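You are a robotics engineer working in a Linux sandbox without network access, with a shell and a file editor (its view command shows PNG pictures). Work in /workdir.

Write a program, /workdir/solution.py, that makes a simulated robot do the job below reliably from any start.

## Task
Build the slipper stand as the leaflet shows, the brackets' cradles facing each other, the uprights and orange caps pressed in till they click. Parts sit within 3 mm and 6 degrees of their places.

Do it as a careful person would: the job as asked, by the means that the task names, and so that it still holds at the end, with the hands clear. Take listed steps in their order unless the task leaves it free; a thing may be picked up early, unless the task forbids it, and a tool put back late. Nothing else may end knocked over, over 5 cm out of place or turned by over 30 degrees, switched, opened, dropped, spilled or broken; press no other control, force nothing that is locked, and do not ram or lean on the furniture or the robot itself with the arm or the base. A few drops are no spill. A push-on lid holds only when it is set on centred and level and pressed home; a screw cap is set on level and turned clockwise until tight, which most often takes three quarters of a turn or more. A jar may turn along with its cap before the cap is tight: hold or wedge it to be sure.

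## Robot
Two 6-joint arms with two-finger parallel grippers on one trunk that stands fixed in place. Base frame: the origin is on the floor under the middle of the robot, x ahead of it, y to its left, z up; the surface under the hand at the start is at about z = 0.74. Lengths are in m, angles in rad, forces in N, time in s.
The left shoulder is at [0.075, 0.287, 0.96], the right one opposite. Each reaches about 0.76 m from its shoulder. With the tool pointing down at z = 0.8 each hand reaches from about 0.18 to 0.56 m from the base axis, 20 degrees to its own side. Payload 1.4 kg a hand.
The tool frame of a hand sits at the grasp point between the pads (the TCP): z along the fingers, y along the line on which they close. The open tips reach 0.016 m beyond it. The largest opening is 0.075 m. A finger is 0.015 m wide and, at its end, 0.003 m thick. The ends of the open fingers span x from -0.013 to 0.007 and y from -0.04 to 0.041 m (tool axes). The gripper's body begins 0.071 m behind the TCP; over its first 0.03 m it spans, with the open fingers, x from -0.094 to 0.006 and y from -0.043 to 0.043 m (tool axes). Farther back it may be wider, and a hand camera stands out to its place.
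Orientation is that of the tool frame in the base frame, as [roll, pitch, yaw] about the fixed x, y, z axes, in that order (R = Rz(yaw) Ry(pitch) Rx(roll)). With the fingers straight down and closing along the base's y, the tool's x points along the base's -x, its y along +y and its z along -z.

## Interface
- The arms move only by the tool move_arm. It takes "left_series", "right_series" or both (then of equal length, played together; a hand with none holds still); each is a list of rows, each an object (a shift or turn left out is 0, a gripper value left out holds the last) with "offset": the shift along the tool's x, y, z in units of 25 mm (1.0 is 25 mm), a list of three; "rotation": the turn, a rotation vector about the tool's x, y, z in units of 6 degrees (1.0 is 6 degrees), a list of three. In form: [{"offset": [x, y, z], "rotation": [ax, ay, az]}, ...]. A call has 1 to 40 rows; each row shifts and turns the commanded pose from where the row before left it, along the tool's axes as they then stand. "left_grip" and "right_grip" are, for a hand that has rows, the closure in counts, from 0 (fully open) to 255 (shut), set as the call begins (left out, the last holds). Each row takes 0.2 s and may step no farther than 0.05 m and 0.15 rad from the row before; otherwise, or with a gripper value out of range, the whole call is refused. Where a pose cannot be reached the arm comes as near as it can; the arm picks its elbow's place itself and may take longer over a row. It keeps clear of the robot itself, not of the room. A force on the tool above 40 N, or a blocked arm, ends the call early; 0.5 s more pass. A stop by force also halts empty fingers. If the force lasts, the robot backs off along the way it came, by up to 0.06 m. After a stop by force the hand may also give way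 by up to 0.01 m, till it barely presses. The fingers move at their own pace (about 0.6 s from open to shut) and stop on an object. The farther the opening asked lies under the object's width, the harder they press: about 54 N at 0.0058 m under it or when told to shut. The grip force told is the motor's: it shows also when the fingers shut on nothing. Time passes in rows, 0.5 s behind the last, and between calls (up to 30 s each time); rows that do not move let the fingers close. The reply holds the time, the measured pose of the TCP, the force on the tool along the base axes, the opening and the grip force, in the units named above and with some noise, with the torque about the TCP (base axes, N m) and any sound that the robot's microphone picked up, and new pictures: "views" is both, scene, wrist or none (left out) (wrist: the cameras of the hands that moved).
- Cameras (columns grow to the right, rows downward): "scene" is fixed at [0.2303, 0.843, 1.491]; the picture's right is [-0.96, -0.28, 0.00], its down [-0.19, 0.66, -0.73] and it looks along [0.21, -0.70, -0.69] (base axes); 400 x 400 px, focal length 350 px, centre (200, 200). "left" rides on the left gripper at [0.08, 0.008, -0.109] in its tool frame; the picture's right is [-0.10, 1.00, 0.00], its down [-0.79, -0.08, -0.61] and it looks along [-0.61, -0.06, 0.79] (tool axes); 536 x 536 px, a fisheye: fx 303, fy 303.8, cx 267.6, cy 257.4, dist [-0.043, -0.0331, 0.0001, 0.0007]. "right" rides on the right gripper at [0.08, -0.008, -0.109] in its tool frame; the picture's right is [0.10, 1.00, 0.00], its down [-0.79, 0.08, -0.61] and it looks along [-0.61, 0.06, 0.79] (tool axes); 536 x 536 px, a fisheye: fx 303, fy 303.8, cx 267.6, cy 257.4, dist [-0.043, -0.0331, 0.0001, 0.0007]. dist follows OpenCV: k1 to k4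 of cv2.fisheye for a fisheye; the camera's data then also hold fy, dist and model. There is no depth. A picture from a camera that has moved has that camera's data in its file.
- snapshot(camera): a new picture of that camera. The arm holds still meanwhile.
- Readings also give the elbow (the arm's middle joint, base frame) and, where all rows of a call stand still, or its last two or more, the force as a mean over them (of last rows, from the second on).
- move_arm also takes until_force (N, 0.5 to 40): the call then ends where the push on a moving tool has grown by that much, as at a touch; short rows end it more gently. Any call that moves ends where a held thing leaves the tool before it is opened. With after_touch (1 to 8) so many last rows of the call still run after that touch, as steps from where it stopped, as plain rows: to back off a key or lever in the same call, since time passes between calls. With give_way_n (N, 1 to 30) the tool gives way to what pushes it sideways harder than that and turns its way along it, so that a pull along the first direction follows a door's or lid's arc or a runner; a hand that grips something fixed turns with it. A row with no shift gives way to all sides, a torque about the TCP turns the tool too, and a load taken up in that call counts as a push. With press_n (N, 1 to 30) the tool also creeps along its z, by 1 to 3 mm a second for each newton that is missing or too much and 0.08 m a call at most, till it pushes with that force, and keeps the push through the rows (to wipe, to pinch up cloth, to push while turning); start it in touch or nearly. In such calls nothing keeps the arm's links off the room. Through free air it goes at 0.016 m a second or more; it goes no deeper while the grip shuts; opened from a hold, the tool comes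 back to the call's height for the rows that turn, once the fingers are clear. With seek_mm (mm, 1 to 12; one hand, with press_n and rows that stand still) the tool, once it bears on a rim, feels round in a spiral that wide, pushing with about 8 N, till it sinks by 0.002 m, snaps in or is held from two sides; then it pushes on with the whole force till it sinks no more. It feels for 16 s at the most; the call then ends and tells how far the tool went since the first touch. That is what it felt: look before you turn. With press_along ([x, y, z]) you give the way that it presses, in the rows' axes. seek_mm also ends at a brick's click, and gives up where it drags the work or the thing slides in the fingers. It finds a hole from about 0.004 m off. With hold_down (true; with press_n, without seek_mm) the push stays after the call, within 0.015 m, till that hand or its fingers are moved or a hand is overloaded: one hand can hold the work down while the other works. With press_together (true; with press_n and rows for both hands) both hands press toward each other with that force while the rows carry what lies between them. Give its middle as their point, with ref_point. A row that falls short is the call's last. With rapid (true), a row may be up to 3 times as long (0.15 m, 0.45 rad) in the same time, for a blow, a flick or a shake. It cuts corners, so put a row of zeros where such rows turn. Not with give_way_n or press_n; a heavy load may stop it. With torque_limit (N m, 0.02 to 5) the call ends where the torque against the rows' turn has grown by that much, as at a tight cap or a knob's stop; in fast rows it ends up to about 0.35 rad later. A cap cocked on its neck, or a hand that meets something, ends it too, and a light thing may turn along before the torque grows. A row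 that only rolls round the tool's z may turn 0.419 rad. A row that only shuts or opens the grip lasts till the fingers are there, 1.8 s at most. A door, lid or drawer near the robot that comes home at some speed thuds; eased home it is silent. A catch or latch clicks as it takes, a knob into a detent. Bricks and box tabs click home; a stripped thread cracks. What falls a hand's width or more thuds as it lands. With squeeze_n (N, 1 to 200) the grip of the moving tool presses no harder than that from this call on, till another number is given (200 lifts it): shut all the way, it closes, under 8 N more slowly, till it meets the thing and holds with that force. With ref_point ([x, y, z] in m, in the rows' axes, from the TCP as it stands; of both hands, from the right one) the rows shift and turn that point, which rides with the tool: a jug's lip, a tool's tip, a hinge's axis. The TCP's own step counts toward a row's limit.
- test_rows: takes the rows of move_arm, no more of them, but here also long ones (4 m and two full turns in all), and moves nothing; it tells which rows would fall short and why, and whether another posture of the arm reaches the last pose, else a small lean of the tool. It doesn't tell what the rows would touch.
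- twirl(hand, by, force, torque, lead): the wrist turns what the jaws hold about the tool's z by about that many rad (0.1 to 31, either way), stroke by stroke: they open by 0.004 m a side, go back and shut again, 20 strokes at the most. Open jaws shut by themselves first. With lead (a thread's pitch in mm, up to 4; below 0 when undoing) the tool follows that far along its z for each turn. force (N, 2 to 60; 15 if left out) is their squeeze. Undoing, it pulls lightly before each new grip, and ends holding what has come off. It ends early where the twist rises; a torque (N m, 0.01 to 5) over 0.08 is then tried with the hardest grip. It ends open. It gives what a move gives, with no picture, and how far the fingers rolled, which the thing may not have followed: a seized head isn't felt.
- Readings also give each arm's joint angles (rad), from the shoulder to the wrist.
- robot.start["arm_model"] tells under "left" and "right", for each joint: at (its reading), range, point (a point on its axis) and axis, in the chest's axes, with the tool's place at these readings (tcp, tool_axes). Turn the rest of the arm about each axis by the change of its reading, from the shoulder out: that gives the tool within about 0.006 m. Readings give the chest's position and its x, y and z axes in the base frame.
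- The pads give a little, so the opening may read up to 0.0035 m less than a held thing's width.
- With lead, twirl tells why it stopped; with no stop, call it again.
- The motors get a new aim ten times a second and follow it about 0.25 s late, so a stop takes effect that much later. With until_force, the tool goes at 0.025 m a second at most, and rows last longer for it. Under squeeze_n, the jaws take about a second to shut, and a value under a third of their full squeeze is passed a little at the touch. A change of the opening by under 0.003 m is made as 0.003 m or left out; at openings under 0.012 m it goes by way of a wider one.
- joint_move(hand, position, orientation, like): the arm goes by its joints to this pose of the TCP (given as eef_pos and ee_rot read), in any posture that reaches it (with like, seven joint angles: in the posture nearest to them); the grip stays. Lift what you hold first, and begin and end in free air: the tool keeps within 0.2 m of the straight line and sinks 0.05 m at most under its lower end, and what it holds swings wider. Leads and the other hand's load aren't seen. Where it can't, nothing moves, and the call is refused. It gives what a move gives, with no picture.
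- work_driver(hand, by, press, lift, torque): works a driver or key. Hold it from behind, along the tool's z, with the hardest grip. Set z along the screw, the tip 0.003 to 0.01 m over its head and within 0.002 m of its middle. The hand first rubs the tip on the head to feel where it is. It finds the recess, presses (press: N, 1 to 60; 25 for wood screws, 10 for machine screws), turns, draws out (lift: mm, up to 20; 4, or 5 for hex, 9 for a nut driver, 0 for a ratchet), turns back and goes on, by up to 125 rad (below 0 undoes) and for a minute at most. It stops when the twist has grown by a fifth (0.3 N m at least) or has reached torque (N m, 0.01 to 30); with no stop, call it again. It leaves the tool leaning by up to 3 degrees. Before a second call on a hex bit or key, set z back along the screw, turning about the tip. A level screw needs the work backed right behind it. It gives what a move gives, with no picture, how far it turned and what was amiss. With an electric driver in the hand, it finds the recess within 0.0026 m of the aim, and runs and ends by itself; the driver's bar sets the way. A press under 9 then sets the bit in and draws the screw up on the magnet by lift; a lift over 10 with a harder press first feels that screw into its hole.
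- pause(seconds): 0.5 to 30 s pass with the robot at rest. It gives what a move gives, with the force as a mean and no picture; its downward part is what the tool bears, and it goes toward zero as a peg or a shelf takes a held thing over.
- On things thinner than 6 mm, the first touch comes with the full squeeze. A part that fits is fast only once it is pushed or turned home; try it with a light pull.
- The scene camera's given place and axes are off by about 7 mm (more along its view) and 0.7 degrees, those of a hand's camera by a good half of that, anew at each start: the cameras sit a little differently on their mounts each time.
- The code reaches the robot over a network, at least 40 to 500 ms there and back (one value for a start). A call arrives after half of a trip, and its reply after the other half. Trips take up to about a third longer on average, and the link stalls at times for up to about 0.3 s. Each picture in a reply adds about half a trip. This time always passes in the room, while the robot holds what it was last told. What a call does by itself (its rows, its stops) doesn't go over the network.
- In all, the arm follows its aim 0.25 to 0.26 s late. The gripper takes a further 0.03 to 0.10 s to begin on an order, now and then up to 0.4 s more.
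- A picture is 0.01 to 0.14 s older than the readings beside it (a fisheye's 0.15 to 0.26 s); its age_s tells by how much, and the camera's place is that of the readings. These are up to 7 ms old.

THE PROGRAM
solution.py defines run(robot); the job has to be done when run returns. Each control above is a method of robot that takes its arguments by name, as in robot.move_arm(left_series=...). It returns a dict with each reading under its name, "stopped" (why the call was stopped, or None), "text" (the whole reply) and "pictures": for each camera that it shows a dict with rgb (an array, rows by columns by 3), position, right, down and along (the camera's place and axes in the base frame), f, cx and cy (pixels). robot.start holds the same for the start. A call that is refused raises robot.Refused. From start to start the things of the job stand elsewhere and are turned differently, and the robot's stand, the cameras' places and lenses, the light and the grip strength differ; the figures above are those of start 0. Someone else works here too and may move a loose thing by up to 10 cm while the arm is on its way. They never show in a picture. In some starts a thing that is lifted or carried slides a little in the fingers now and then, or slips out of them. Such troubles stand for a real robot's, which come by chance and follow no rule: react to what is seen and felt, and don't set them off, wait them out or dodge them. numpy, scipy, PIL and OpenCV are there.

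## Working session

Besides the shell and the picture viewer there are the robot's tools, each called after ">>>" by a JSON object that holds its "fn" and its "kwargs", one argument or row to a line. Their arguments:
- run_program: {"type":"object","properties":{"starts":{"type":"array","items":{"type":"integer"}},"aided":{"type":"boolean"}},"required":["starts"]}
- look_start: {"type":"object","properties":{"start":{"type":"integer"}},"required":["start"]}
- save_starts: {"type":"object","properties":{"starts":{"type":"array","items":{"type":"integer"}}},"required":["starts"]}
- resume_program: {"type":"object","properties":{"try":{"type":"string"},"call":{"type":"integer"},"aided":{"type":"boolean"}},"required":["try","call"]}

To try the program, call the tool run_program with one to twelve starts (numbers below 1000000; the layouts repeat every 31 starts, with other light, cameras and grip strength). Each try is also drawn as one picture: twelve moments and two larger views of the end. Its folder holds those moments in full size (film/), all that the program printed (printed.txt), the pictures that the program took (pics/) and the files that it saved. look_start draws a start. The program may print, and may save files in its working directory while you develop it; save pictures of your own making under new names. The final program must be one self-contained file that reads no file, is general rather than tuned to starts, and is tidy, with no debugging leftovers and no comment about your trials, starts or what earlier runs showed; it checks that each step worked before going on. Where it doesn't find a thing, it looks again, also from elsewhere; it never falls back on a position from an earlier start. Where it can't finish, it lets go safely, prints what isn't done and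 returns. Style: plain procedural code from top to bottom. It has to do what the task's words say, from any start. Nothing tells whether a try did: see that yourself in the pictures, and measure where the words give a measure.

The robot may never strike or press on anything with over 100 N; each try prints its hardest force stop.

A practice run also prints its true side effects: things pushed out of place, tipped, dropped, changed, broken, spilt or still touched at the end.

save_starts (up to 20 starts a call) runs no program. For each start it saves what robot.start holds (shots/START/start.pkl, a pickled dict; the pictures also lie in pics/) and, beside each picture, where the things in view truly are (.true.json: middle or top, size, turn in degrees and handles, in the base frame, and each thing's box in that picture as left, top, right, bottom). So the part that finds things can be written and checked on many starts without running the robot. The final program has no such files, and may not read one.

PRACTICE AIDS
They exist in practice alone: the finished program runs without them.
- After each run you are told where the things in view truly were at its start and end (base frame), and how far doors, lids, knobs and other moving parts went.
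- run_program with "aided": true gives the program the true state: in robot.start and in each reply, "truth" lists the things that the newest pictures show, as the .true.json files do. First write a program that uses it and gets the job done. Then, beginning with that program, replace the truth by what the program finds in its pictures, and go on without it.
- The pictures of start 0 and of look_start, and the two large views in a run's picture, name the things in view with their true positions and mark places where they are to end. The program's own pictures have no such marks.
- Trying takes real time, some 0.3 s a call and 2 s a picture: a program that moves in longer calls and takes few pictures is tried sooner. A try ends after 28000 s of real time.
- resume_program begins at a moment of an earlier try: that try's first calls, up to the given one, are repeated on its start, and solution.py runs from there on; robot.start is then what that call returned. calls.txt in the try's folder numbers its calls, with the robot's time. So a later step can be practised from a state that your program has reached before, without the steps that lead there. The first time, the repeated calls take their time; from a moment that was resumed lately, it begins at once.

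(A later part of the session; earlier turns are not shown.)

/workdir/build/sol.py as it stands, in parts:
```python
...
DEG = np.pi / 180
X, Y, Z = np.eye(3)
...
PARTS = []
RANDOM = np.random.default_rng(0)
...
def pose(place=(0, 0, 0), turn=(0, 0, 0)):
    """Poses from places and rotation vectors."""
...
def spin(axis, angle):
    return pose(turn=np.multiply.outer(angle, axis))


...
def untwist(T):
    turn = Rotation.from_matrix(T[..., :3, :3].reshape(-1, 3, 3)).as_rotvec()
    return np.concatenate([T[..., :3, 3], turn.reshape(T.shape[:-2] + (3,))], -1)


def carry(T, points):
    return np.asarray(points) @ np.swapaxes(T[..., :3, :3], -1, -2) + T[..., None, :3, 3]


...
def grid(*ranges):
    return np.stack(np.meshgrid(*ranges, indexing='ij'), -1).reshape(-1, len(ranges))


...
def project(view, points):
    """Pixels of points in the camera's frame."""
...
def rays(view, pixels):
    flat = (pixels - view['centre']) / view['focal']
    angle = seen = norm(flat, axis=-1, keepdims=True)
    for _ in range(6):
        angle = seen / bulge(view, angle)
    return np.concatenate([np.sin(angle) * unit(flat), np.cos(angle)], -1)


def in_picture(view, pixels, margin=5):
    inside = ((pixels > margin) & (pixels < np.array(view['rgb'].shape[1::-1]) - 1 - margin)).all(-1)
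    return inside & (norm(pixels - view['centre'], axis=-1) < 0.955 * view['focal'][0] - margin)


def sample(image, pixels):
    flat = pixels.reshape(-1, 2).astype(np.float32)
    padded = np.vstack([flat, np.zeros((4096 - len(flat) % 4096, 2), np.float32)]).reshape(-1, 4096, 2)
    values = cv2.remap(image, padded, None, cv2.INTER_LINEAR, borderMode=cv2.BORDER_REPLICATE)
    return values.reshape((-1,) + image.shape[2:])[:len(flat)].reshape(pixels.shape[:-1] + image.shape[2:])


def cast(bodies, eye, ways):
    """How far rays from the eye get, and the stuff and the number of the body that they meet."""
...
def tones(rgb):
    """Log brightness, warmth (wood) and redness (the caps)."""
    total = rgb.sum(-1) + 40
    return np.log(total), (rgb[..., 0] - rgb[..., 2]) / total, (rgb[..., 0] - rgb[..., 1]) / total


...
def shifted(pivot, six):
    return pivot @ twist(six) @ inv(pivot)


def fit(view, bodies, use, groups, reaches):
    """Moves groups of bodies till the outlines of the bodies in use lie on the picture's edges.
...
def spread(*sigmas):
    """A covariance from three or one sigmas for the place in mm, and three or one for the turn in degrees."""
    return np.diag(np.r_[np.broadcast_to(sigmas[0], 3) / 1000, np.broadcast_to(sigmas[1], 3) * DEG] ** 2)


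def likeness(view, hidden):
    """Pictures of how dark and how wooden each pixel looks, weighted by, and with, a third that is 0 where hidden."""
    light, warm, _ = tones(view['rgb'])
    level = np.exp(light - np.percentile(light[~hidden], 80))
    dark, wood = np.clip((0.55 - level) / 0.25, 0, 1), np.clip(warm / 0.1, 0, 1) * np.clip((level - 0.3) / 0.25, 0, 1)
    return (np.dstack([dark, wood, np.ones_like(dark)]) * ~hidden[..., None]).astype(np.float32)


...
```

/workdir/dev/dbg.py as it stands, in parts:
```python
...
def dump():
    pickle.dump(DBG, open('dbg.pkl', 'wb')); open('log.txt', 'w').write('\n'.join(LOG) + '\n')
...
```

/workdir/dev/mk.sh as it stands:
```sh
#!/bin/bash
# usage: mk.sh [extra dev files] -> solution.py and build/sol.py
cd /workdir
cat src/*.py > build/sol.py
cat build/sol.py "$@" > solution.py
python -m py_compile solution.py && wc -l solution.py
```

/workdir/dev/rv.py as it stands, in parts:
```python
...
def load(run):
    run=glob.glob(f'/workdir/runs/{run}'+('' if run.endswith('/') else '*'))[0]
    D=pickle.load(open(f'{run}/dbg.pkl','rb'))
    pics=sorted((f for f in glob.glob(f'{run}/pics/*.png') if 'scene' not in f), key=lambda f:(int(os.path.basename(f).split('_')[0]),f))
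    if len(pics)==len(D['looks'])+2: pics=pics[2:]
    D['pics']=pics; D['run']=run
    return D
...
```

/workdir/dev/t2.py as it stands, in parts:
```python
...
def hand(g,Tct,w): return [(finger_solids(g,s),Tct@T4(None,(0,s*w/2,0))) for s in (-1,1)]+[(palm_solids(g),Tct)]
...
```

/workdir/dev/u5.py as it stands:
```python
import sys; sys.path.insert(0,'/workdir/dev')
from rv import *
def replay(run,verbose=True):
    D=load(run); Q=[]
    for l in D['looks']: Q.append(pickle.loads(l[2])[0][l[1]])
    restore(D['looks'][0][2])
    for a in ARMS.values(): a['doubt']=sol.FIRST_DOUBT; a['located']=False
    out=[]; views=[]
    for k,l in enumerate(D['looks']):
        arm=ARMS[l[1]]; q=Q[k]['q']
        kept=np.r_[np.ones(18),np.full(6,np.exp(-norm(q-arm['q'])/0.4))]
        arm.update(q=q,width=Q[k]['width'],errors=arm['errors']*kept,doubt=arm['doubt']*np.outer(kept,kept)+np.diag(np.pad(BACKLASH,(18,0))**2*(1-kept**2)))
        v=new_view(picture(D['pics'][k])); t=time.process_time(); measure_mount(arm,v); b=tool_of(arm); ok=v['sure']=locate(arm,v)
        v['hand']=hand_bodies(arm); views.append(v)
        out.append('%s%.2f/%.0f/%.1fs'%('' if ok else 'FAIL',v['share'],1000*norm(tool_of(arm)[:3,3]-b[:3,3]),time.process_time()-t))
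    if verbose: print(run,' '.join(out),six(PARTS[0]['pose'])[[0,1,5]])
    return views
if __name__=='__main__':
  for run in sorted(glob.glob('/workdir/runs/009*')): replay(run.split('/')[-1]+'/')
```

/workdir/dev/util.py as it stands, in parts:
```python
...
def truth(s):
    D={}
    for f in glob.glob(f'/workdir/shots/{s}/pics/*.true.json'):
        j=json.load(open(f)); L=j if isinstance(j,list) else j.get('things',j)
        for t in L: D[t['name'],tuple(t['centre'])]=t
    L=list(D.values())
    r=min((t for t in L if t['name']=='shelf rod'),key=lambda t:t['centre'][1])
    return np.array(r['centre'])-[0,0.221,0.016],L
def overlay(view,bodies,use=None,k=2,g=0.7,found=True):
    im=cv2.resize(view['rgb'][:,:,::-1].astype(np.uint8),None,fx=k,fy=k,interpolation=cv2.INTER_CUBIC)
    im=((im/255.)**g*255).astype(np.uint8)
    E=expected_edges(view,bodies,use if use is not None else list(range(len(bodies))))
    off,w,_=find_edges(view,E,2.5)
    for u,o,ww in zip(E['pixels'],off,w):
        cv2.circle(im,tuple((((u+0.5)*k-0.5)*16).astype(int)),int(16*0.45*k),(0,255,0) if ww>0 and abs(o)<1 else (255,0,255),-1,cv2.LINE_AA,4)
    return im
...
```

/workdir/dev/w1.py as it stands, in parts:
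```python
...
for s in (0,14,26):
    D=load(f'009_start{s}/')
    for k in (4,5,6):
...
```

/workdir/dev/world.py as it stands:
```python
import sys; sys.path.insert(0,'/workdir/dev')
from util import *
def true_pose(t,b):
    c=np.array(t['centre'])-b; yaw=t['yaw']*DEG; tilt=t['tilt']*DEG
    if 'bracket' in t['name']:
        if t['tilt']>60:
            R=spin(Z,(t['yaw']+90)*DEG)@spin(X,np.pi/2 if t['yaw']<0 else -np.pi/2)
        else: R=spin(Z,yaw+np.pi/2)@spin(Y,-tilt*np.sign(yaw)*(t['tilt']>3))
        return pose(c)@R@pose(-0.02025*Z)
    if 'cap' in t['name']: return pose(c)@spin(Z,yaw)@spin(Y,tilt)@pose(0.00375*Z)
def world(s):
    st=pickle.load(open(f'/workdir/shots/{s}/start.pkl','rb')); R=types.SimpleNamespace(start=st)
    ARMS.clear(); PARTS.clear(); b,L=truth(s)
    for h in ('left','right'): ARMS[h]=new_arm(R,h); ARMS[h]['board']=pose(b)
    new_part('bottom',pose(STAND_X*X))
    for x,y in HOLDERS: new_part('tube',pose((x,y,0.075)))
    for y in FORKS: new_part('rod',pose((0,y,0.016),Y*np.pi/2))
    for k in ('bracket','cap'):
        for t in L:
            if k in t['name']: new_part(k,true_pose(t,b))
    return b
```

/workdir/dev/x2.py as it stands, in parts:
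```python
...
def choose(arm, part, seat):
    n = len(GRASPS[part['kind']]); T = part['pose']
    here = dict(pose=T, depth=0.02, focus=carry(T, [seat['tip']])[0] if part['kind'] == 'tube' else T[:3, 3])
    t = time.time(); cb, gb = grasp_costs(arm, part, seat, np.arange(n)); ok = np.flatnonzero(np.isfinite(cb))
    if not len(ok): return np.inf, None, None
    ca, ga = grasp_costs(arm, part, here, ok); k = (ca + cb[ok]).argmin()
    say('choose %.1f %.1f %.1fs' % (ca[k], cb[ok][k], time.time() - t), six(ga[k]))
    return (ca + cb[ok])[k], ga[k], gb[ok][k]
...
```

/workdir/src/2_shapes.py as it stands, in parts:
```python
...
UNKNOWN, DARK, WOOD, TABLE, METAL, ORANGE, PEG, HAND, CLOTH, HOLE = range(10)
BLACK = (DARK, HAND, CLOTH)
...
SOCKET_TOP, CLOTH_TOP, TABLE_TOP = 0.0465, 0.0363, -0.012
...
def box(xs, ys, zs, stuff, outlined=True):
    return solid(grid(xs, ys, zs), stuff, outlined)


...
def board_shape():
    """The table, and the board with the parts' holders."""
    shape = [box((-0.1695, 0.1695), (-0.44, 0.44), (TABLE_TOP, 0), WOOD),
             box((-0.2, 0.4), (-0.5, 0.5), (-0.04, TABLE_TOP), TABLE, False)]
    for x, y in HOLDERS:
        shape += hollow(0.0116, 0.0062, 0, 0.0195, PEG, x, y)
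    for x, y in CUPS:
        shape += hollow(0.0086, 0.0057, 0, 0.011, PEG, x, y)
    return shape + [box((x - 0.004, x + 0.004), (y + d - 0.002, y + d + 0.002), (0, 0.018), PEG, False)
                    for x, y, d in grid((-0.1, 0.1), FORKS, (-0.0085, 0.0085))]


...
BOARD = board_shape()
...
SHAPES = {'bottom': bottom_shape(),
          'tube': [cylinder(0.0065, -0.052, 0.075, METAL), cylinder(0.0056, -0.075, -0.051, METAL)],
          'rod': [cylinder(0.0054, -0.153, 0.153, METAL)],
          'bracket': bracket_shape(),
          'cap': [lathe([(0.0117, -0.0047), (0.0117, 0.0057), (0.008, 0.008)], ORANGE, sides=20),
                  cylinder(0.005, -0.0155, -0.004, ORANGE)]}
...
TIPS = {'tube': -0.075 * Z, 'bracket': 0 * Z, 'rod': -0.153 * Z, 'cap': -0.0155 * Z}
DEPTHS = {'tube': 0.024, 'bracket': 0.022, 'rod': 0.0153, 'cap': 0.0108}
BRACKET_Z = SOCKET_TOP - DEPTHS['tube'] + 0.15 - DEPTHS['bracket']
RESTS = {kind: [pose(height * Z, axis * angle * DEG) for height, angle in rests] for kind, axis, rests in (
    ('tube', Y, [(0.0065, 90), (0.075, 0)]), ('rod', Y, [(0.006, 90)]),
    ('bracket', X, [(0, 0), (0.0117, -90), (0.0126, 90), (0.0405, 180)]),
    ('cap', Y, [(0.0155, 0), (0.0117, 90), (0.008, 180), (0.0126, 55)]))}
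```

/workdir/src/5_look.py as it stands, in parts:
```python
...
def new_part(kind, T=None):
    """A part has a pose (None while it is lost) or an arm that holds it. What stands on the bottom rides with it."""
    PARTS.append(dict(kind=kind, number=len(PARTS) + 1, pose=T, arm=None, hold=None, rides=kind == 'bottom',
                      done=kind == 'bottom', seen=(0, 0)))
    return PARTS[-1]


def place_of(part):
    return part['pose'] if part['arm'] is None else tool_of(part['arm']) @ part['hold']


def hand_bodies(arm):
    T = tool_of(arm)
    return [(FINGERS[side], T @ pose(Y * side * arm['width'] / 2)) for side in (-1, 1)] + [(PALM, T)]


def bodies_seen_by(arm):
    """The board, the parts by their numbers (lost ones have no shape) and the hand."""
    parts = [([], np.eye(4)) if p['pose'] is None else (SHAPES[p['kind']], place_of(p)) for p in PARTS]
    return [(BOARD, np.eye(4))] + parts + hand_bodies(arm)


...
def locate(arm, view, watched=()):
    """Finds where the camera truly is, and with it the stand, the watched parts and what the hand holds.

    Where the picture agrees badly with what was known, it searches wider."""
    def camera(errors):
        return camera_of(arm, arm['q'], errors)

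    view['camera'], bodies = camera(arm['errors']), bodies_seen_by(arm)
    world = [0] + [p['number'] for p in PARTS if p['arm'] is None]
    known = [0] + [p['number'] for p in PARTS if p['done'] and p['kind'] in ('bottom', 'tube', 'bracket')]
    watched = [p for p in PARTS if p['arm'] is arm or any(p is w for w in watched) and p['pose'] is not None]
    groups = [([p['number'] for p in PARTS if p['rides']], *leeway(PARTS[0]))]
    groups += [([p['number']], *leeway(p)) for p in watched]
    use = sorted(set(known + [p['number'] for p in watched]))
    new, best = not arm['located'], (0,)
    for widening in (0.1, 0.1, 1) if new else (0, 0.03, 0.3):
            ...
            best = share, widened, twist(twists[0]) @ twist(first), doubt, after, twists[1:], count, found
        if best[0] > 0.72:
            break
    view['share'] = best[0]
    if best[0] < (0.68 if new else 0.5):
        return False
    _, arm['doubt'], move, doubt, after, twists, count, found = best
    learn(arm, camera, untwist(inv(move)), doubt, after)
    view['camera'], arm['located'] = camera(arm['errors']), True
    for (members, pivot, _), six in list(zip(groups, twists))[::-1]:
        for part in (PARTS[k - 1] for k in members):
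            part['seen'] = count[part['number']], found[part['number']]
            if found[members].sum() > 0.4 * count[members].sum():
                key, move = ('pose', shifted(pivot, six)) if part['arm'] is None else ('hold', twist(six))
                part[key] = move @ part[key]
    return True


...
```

```bash
cd /workdir && python - <<'EOF'
s=open('src/2_shapes.py').read()
s=s.replace("box((-0.2, 0.4), (-0.5, 0.5), (-0.04, TABLE_TOP), TABLE, False)","box((-0.21, 0.25), (-0.58, 0.54), (-0.04, TABLE_TOP), TABLE, False)")
open('src/2_shapes.py','w').write(s)
s=open('src/5_look.py').read()
s=s.replace('''def bodies_seen_by(arm):
    """The board, the parts by their numbers (lost ones have no shape) and the hand."""
    parts = [([], np.eye(4)) if p['pose'] is None else (SHAPES[p['kind']], place_of(p)) for p in PARTS]
    return [(BOARD, np.eye(4))] + parts + hand_bodies(arm)
''','''def known_bodies():
    """The board and the parts by their numbers; lost ones have no shape."""
    return [(BOARD, np.eye(4))] + [([], np.eye(4)) if p['pose'] is None else (SHAPES[p['kind']], place_of(p))
                                   for p in PARTS]
''')
s=s.replace("view['camera'], bodies = camera(arm['errors']), bodies_seen_by(arm)","view['camera'], bodies = camera(arm['errors']), known_bodies() + hand_bodies(arm)")
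s=s.replace("view['camera'], arm['located'] = camera(arm['errors']), True\n","view['camera'], view['hand'], arm['located'] = camera(arm['errors']), hand_bodies(arm), True\n")
open('src/5_look.py','w').write(s)
open('src/7_search.py','w').write('''

# ---------------------------------------------------------------- searching

def evidence(view, kind):
    """A picture of how much each pixel looks like a part of this kind that is not accounted for, weighted by,
    and with, a second that is 0 where the view can't tell."""
    camera, pixels = view['camera'], grid(np.arange(1.5, 536, 4), np.arange(1.5, 536, 4))[:, ::-1]
    stuff = cast(known_bodies() + view['hand'], camera[:3, 3], rays(view, pixels) @ camera[:3, :3].T)[1]
    stuff = (stuff * in_picture(view, pixels)).reshape(134, 134).astype(np.uint8).repeat(4, 0).repeat(4, 1)
    around = cv2.medianBlur(view['rgb'].astype(np.uint8), 51).astype(np.float32)
    light, warm, red = np.subtract(tones(view['rgb']), tones(around))
    alike = {'cap': (ORANGE,), 'bracket': BLACK + (HOLE,)}.get(kind, (METAL, DARK, HOLE))
    hidden = cv2.dilate(np.isin(stuff, alike + (UNKNOWN, HAND)).astype(np.uint8), np.ones((9, 9), np.uint8)) > 0
    if kind == 'cap':
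        value = red / 0.1 - 0.3
    elif kind == 'bracket':
        value = likeness(view, ~np.isin(stuff, (WOOD, TABLE)))[..., 0] if (stuff == WOOD).any() else 0 * red
        value = np.maximum(value, (-light - 0.4) / 0.3)
    else:
        value = np.select([np.isin(stuff, (WOOD, PEG)), stuff == CLOTH], [-warm / 0.07, light / 0.6], np.abs(light) / 0.2)
    return (np.dstack([np.clip(value, 0, 1), np.ones_like(value)]) * ~hidden[..., None]).astype(np.float32)


def lines(tries):
    """Poses whose x axes are lines, from rows of place, heading and slope."""
    return pose(tries[..., :3], tries[..., 3:4] * Z) @ spin(Y, tries[..., 4])


def support(kind, views, images, tries):
    """How well the views bear out a part along each of the lines: it is seen all along, and not past its ends."""
    half = HALF_LENGTHS[kind]
    points = np.outer(np.r_[np.linspace(-half, half, 13) * 0.85, -half - 0.012, half + 0.012], X)
    total = 0
    for view, image in zip(views, images):
        total = total + sample(image, project(view, carry(inv(view['camera']) @ lines(tries), points)))
    seen = (total[..., 0] + 0.05) / (total[..., 1] + 0.3)
    return seen[:, :-2].mean(1) - 0.12 * seen[:, -2:].sum(1) - 0.1 * tries[:, 4] ** 2 - 10 * (tries[:, 2] - 0.015) ** 2


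def candidates(kind, views):
    """The lines along which a part of this kind most likely lies."""
    images, seeds = [evidence(view, kind) for view in views], []
    for view, image in zip(views, images):
        likely = np.argwhere(cv2.blur(image[..., 0], (5, 5)) > 0.5)[:, ::-1]
        if len(likely):
            eye, ways = view['camera'][:3, 3], rays(view, RANDOM.choice(likely, 2000)) @ view['camera'][:3, :3].T
            seeds += [eye + ways * (RANDOM.uniform(-0.005, 0.045, (2000, 1)) - eye[2]) / np.minimum(ways[:, 2:], -0.1)]
    if not seeds:
        return []
    tries = np.vstack(seeds)
    tries = np.c_[tries, RANDOM.uniform(0, np.pi, len(tries)), np.zeros(len(tries))]
    tries[:, :3] += lines(tries)[:, :3, 0] * RANDOM.uniform(-0.7, 0.7, (len(tries), 1)) * HALF_LENGTHS[kind]
    images = [cv2.GaussianBlur(image, (0, 0), 5) for image in images]
    scores, found = support(kind, views, images, tries), []
    while len(found) < 4 and scores.max() > 0.25:
        best = tries[scores.argmax()]
        scatter = np.diag([0.008, 0.008, 0.008, 0.06, 0.08 * (kind != 'cap')]) ** 2
        for _ in range(10):
            near = RANDOM.multivariate_normal(best, scatter, 150)
            elite = near[np.argsort(support(kind, views, images, near))[-25:]]
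            best, scatter = elite.mean(0), 0.4 * scatter + np.cov(elite.T)
        found.append(lines(best))
        for T in (found[-1], lines(tries[scores.argmax()])):
            scores[(np.abs(carry(inv(T), tries[:, :3])) < (HALF_LENGTHS[kind] + 0.01, 0.02, 1)).all(1)] = 0
    return found


def ways_to_lie(kind, line):
    """The poses that a part may have along a line, each with the covariance of its error."""
    if kind != 'cap':
        middle = pose((0, 0, -0.019 * (kind == 'bracket')))
        rests = RESTS[kind][:1 if kind == 'tube' else 4]
        return [(line @ spin(Z, yaw) @ pose(turn=untwist(rest)[3:]) @ middle, spread((6, 3, 3), (2, 2, 2)))
                for rest in rests for yaw in (0, np.pi)[:1 if kind == 'rod' else 2]]
    depth, stuff, _ = cast(known_bodies(), line[:3, 3] + 0.01 * Z, -Z[None])
    ground = pose(line[:3, 3] + (0.01 - depth[0]) * Z)
    if stuff[0] == HOLE:
        return [(ground @ pose(0.0085 * Z), spread((3, 3, 2), 0.5))]
    return [(ground @ spin(Z, yaw) @ rest, spread((3, 3, 0.5), (0.5, 0.5, 15 * rest[0, 2] + 0.01)))
            for rest in RESTS[kind] for yaw in np.arange(8 if rest[0, 2] > 0.1 else 1) * np.pi / 4]


def match(kind, T, doubt, views, reaches):
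    """Fits a part to several views. Returns its pose and the counts of expected and of found outline points."""
    number, counts = len(PARTS) + 1, np.zeros(2)
    axes = T[:3, :3] @ RESTS[kind][0][:3, :3].T if kind != 'cap' else np.eye(3)
    for view in views:
        pivot = pose(T[:3, 3], Rotation.from_matrix(axes).as_rotvec())
        bodies = known_bodies() + [(SHAPES[kind], T)] + view['hand']
        twists, after, count, found = fit(view, bodies, [number], [([number], pivot, doubt)], reaches)
        T, doubt = shifted(pivot, twists[0]) @ T, after + 0.05 * doubt
        counts += count[number], found[number]
    return T, counts


def identify(kind, line, views):
    """The pose near a line that fits the views best, and its score."""
    views = [v for v in views if in_picture(v, project(v, carry(inv(v['camera']), line[None, :3, 3]))[0], -40)]
    results = [(T, doubt, 0) for T, doubt in ways_to_lie(kind, line)]
    for reaches, kept in (((7, 4), 5), ((4, 2.5), 3), ((2.5,), 1)):
        fits = [(*match(kind, T, doubt, views, reaches), doubt) for T, doubt, _ in results]
        results = sorted([(T, doubt, found - 0.55 * count) for T, (count, found), doubt in fits], key=lambda r: -r[2])
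        DEBUG.append([(six_(T), round(s, 1)) for T, _, s in results])
        results = results[:kept]
    return results[0][0], results[0][2]
DEBUG = []
def six_(T): return np.r_[T[:3, 3] * 1000, T[:3, 2] * 10, T[:3, 1] * 10].round().astype(int).tolist()
''')
s=open('src/2_shapes.py').read()
s=s.replace("DEPTHS = {","HALF_LENGTHS = {'tube': 0.075, 'bracket': 0.107, 'rod': 0.153, 'cap': 0.008}\nDEPTHS = {")
open('src/2_shapes.py','w').write(s)
EOF
dev/mk.sh; cd dev; cat > w6.py <<'EOF'
from rv import *
from u5 import replay
import world
def survey(s):
    f=f'/tmp/survey{s}.pkl'
    if not os.path.exists(f):
        V=replay(f'009_start{s}/',False); pickle.dump((V,PARTS[:]),open(f,'wb'))
    V,P=pickle.load(open(f,'rb')); PARTS[:]=P
    return [v for v in V if v['sure']]
if __name__=='__main__':
  for s in map(int,sys.argv[1:]):
    V=survey(s)[4:7]; b,L=truth(s)
    for kind,n in (('bracket',2),('cap',4)):
        for k in range(n+1):
            t=time.process_time(); C=candidates(kind,V); t1=time.process_time(); ok=False
            for line in C:
                T,score=identify(kind,line,V)
                c=carry(T,[(0,0,0.02025 if kind=='bracket' else -0.00375)])[0]
                tt=min((t for t in L if kind in t['name']),key=lambda t:norm(np.array(t['centre'])-b-c))
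                second=[r[1] for r in DEBUG[-1]][1:2]
                print(s,kind,k,'score %.0f'%score,second,'err',(c+b-tt['centre'])*1000,'z',T[:3,2].round(2).tolist(),'yaw %.0f'%(np.arctan2(-T[1,1],-T[0,1])/DEG),'true',tt['yaw'],tt['tilt'],'%.1f %.1fs'%(t1-t,time.process_time()-t1)) if score>5 or k<n else 0
                if score>5: ok=True; break
            if not ok: break
            new_part(kind,T)
EOF
sed -i 's/v\[.hand.\]=hand_bodies(arm); //' u5.py; export OMP_NUM_THREADS=1; timeout 550 python w6.py 0 14 26 > /tmp/a.txt 2>&1 & timeout 550 python w6.py 2 15 30 > /tmp/b.txt 2>&1; wait; cat /tmp/a.txt /tmp/b.txt | sed 's/np.float64//g'
```

```text
1131 solution.py
0 bracket 0 score -49 [(-50.6)] err [-16.8  -4.2   7.9] z [-1.0, -0.02, -0.01] yaw -100 true 5.0 90 0.2 0.4s
0 bracket 0 score 190 [(33.5)] err [ 0.6 -1.4  0.2] z [0.0, -0.01, 1.0] yaw 90 true 90.0 0 0.2 0.8s
0 bracket 1 score -46 [(-52.3)] err [-16.7  -4.3   7.6] z [-1.0, -0.02, -0.01] yaw -98 true 5.0 90 0.2 0.4s
0 bracket 1 score -48 [(-52.8)] err [-16.9  -3.7   8. ] z [-1.0, -0.02, -0.01] yaw -97 true 5.0 90 0.2 0.8s
0 bracket 1 score -30 [(-51.7)] err [-18.1  -4.   10.7] z [-1.0, -0.0, -0.02] yaw -122 true 5.0 90 0.2 1.2s
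0 bracket 1 score -36 [(-44.4)] err [ -0.7  45.4 -19. ] z [0.97, -0.23, 0.0] yaw -101 true 5.0 90 0.2 1.6s
0 cap 0 score 22 [(11.5)] err [ 0.6 -0.6 -0.3] z [-0.0, -0.0, 1.0] yaw -90 true 113.0 0 0.2 0.3s
0 cap 1 score 16 [(12.4)] err [-0.9 -0.3  0. ] z [-0.0, 0.0, -1.0] yaw -90 true -152.0 180 0.2 0.3s
0 cap 2 score 22 [(8.0)] err [ 0.3 -0.6 -0.3] z [0.0, 0.0, 1.0] yaw -90 true 24.0 0 0.2 0.4s
0 cap 3 score 11 [(10.2)] err [-1.9 -0.9 -1.6] z [0.82, 0.03, 0.57] yaw -88 true 58.0 180 0.2 0.4s
14 bracket 0 score 133 [(89.6)] err [ 0.8  1.3 -0.4] z [-0.0, 0.0, 1.0] yaw -90 true -90.0 0 0.2 0.5s
14 bracket 1 score 166 [(88.5)] err [ 0.9 -1.1  0.2] z [0.02, -0.0, 1.0] yaw 104 true 104.0 1 0.2 0.5s
14 cap 0 score 24 [(8.0)] err [ 0.3 -0.1 -0.2] z [0.0, -0.0, 1.0] yaw -90 true 29.0 0 0.2 0.4s
14 cap 1 score 24 [(13.1)] err [ 0.1 -0.3 -0.2] z [-0.0, 0.0, 1.0] yaw -90 true 164.0 0 0.2 0.4s
14 cap 2 score 23 [(22.5)] err [-0.1 -1.5 -0.2] z [0.32, 0.95, -0.0] yaw -18 true -11.0 93 0.2 0.4s
14 cap 3 score 14 [(11.4)] err [0.7 2.6 0.8] z [-0.0, -0.0, 1.0] yaw -90 true -82.0 55 0.2 0.4s
26 bracket 0 score 142 [(88.5)] err [ 0.5  1.1 -0.6] z [-0.0, -0.0, 1.0] yaw -90 true -90.0 0 0.2 0.4s
26 bracket 1 score 164 [(45.0)] err [ 1.  -0.7  1.2] z [-0.0, -0.02, 1.0] yaw 178 true 178.0 1 0.2 0.4s
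26 cap 0 score 23 [(9.6)] err [ 0.2 -0.3 -0.5] z [0.0, 0.0, 1.0] yaw -90 true 93.0 0 0.2 0.4s
26 cap 1 score 17 [(13.4)] err [-0.  -0.1 -0.4] z [-0.0, 0.0, 1.0] yaw -90 true 71.0 0 0.2 0.3s
26 cap 2 score 11 [(7.8)] err [-0.1 -1.8 -0.5] z [0.04, 0.82, 0.57] yaw -3 true -164.0 55 0.2 0.3s
26 cap 3 score 8 [(5.6)] err [ 0.2 -0.3 -0.3] z [0.0, 0.0, 1.0] yaw -90 true -47.0 0 0.2 0.4s
2 bracket 0 score 115 [(45.0)] err [ 0.9 -0.9 -0.9] z [-0.0, 0.0, 1.0] yaw 90 true 90.0 0 0.2 0.4s
2 bracket 1 score -13 [(-14.7)] err [  1.2  -1.3 -10.4] z [0.01, 0.06, -1.0] yaw 6 true 8.0 14 0.2 0.3s
2 bracket 1 score 23 [(-11.9)] err [ 1.7 -0.6 -2.6] z [0.01, -0.06, -1.0] yaw 7 true 8.0 14 0.2 0.6s
2 cap 0 score 18 [(4.5)] err [-0.2 -0.2 -0.2] z [-0.0, 0.0, 1.0] yaw -90 true 35.0 0 0.2 0.4s
2 cap 1 score 15 [(3.8)] err [-0.1 -0.4 -0.4] z [-0.0, -0.0, 1.0] yaw -90 true 45.0 0 0.2 0.4s
2 cap 2 score 27 [(13.0)] err [ 0.1 -0.1 -0.6] z [-0.0, 0.0, 1.0] yaw -90 true -115.0 0 0.2 0.4s
2 cap 3 score 17 [(12.2)] err [ 0.1 -0.1 -0.3] z [0.0, -0.0, 1.0] yaw -90 true -32.0 0 0.2 0.3s
15 bracket 0 score 28 [(18.1)] err [ 3.6 -0.3  1.9] z [0.11, -0.99, -0.0] yaw 7 true -87.0 90 0.2 0.4s
15 bracket 1 score 169 [(34.9)] err [ 0.2 -1.3 -0.4] z [0.01, -0.02, 1.0] yaw 90 true 90.0 0 0.2 0.4s
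15 cap 0 score 19 [] err [-0.1 -0.4 -1. ] z [0.0, -0.0, 1.0] yaw -90 true -90.0 0 0.2 0.0s
15 cap 1 score 23 [(11.3)] err [ 0.2 -0.7 -0.5] z [-0.0, -0.0, 1.0] yaw -90 true 79.0 0 0.2 0.4s
15 cap 2 score 16 [(6.5)] err [ 0.2 -0.8 -0.3] z [0.0, 0.0, 1.0] yaw -90 true -79.0 0 0.2 0.4s
15 cap 3 score 15 [(7.2)] err [ 0.1 -0.7 -0.4] z [-0.0, 0.0, 1.0] yaw -90 true 106.0 0 0.2 0.4s
30 bracket 0 score 141 [(84.7)] err [ 0.6 -0.2  0.2] z [0.0, 0.0, 1.0] yaw -90 true -90.0 0 0.2 0.4s
30 bracket 1 score 54 [(-3.6)] err [-0.1 -0.9 -3.1] z [0.04, 0.02, -1.0] yaw 84 true 85.0 1 0.2 0.4s
30 cap 0 score 26 [(6.9)] err [ 0.3 -0.2 -0.4] z [-0.0, -0.0, 1.0] yaw -90 true 60.0 0 0.2 0.3s
30 cap 1 score 25 [(12.0)] err [ 0.4 -0.3 -0.4] z [-0.0, -0.0, 1.0] yaw -90 true -112.0 0 0.2 0.3s
30 cap 2 score 18 [] err [ 0.3  0.1 -0.2] z [-0.0, -0.0, 1.0] yaw -90 true -90.0 0 0.2 0.0s
30 cap 3 score 14 [(2.1)] err [ 0.2 -1.5 -0.1] z [-0.77, 0.64, -0.0] yaw 50 true 47.0 93 0.2 0.3s
```

```bash
cd /workdir/dev; cat > w7.py <<'EOF'
from w6 import *
rows=[]
for s in map(int,sys.argv[2:]):
    V=survey(s)[4:7]; b,L=truth(s); kind=sys.argv[1]
    for k in range(2):
        C=candidates(kind,V)
        R=[identify(kind,l,V)+(l,DEBUG[-3]) for l in C[:3]]; R.sort(key=lambda r:-r[1])
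        if k==0: new_part(kind,R[0][0])
    T,sc,line,dbg=R[0]; print(s,[sol.six_(l) for l in C]); print(*dbg,sep='\n')
    ims=[]
    for v in V:
        im=overlay(v,known_bodies()+[(SHAPES[kind],T)]+v['hand'],[len(PARTS)+1],k=1)
        for l in C:
            u=project(v,carry(inv(v['camera'])@l,[-0.1*X,0.1*X])).astype(int); cv2.line(im,u[0].tolist(),u[1].tolist(),(0,255,255),1)
        e=evidence(v,kind); ims.append(np.vstack([im[:400],cv2.resize(np.dstack([e[...,0],e[...,0],e[...,1]*0.4+0.6*e[...,0]])*255,(536,536)).astype(np.uint8)[:400:2]]))
    rows.append(np.hstack(ims))
cv2.imwrite('/workdir/v/a.png',np.vstack(rows))
EOF
python w7.py bracket 0 2 30 | sed 's/np.float64//g'
```

```text
0 [[178, -255, 10, 0, -1, 10, -10, -1, 0], [180, -227, 7, 0, 2, 10, -10, 1, 0], [176, -253, 15, 0, 0, 10, -10, -1, 0], [184, -282, 3, 1, -3, 9, -10, -3, 0]]
([178, -254, 33, 0, 0, -10, -10, 0, 0], (-21.7))
([164, -254, 14, 10, 0, 0, 0, 0, -10], (-27.6))
([200, -253, 13, -10, 0, 0, 0, 0, -10], (-33.9))
([178, -254, -2, 0, 0, 10, -10, 0, 0], (-53.3))
([163, -253, 14, 10, 1, 0, 0, 0, 10], (-80.8))
([184, -251, -5, 0, 0, 10, 10, 1, 0], (-84.8))
([179, -256, 35, 0, 0, -10, 10, 1, 0], (-112.2))
([201, -250, 12, -10, -1, 0, 0, 0, 10], (-123.5))
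2 [[-186, -354, 2, 0, 0, 10, -10, 0, 0], [-185, -354, 3, 0, 0, 10, -10, 0, 0], [-184, -351, 6, 0, 0, 10, -10, -2, 0], [-186, -409, 1, -3, -3, 9, -8, 6, 0]]
([-183, -351, -4, 0, 1, 10, -10, -1, 0], (20.8))
([-181, -347, 32, 0, -1, -10, -10, -1, 0], (16.4))
([-163, -349, 11, -10, -1, 0, 0, -1, -10], (-7.1))
([-180, -347, 30, 0, -1, -10, 10, 2, 0], (-10.2))
([-200, -354, 10, 10, 2, 0, 0, -1, -10], (-21.7))
([-161, -349, 5, -10, -1, 0, 0, 1, 10], (-29.7))
([-196, -356, 8, 10, 1, 0, 0, 0, 10], (-56.0))
([-181, -351, -12, 0, 0, 10, 10, 1, 0], (-62.2))
30 [[107, -272, 25, -1, 0, 10, -1, -10, 0], [29, -93, -19, 4, 1, 9, 3, -10, 0], [71, -269, 11, 3, -1, 9, -2, -10, 0], [195, -282, -11, 3, 0, 10, 1, 10, 0]]
([113, -274, 4, -1, 0, 10, -1, -10, 0], (81.1))
([107, -274, 38, 1, 0, -10, -1, -10, 0], (18.3))
([107, -272, 38, 1, 0, -10, 1, 10, 0], (-9.9))
([113, -271, 5, -1, 0, 10, 1, 10, 0], (-11.9))
([104, -288, 25, 1, 10, 0, 1, 0, -10], (-79.1))
([105, -287, 23, 1, 10, 0, -1, 0, 10], (-81.5))
([108, -256, 24, -1, -10, 0, 1, 0, -10], (-101.9))
([110, -252, 21, -1, -10, 0, -1, 0, 10], (-108.6))
```

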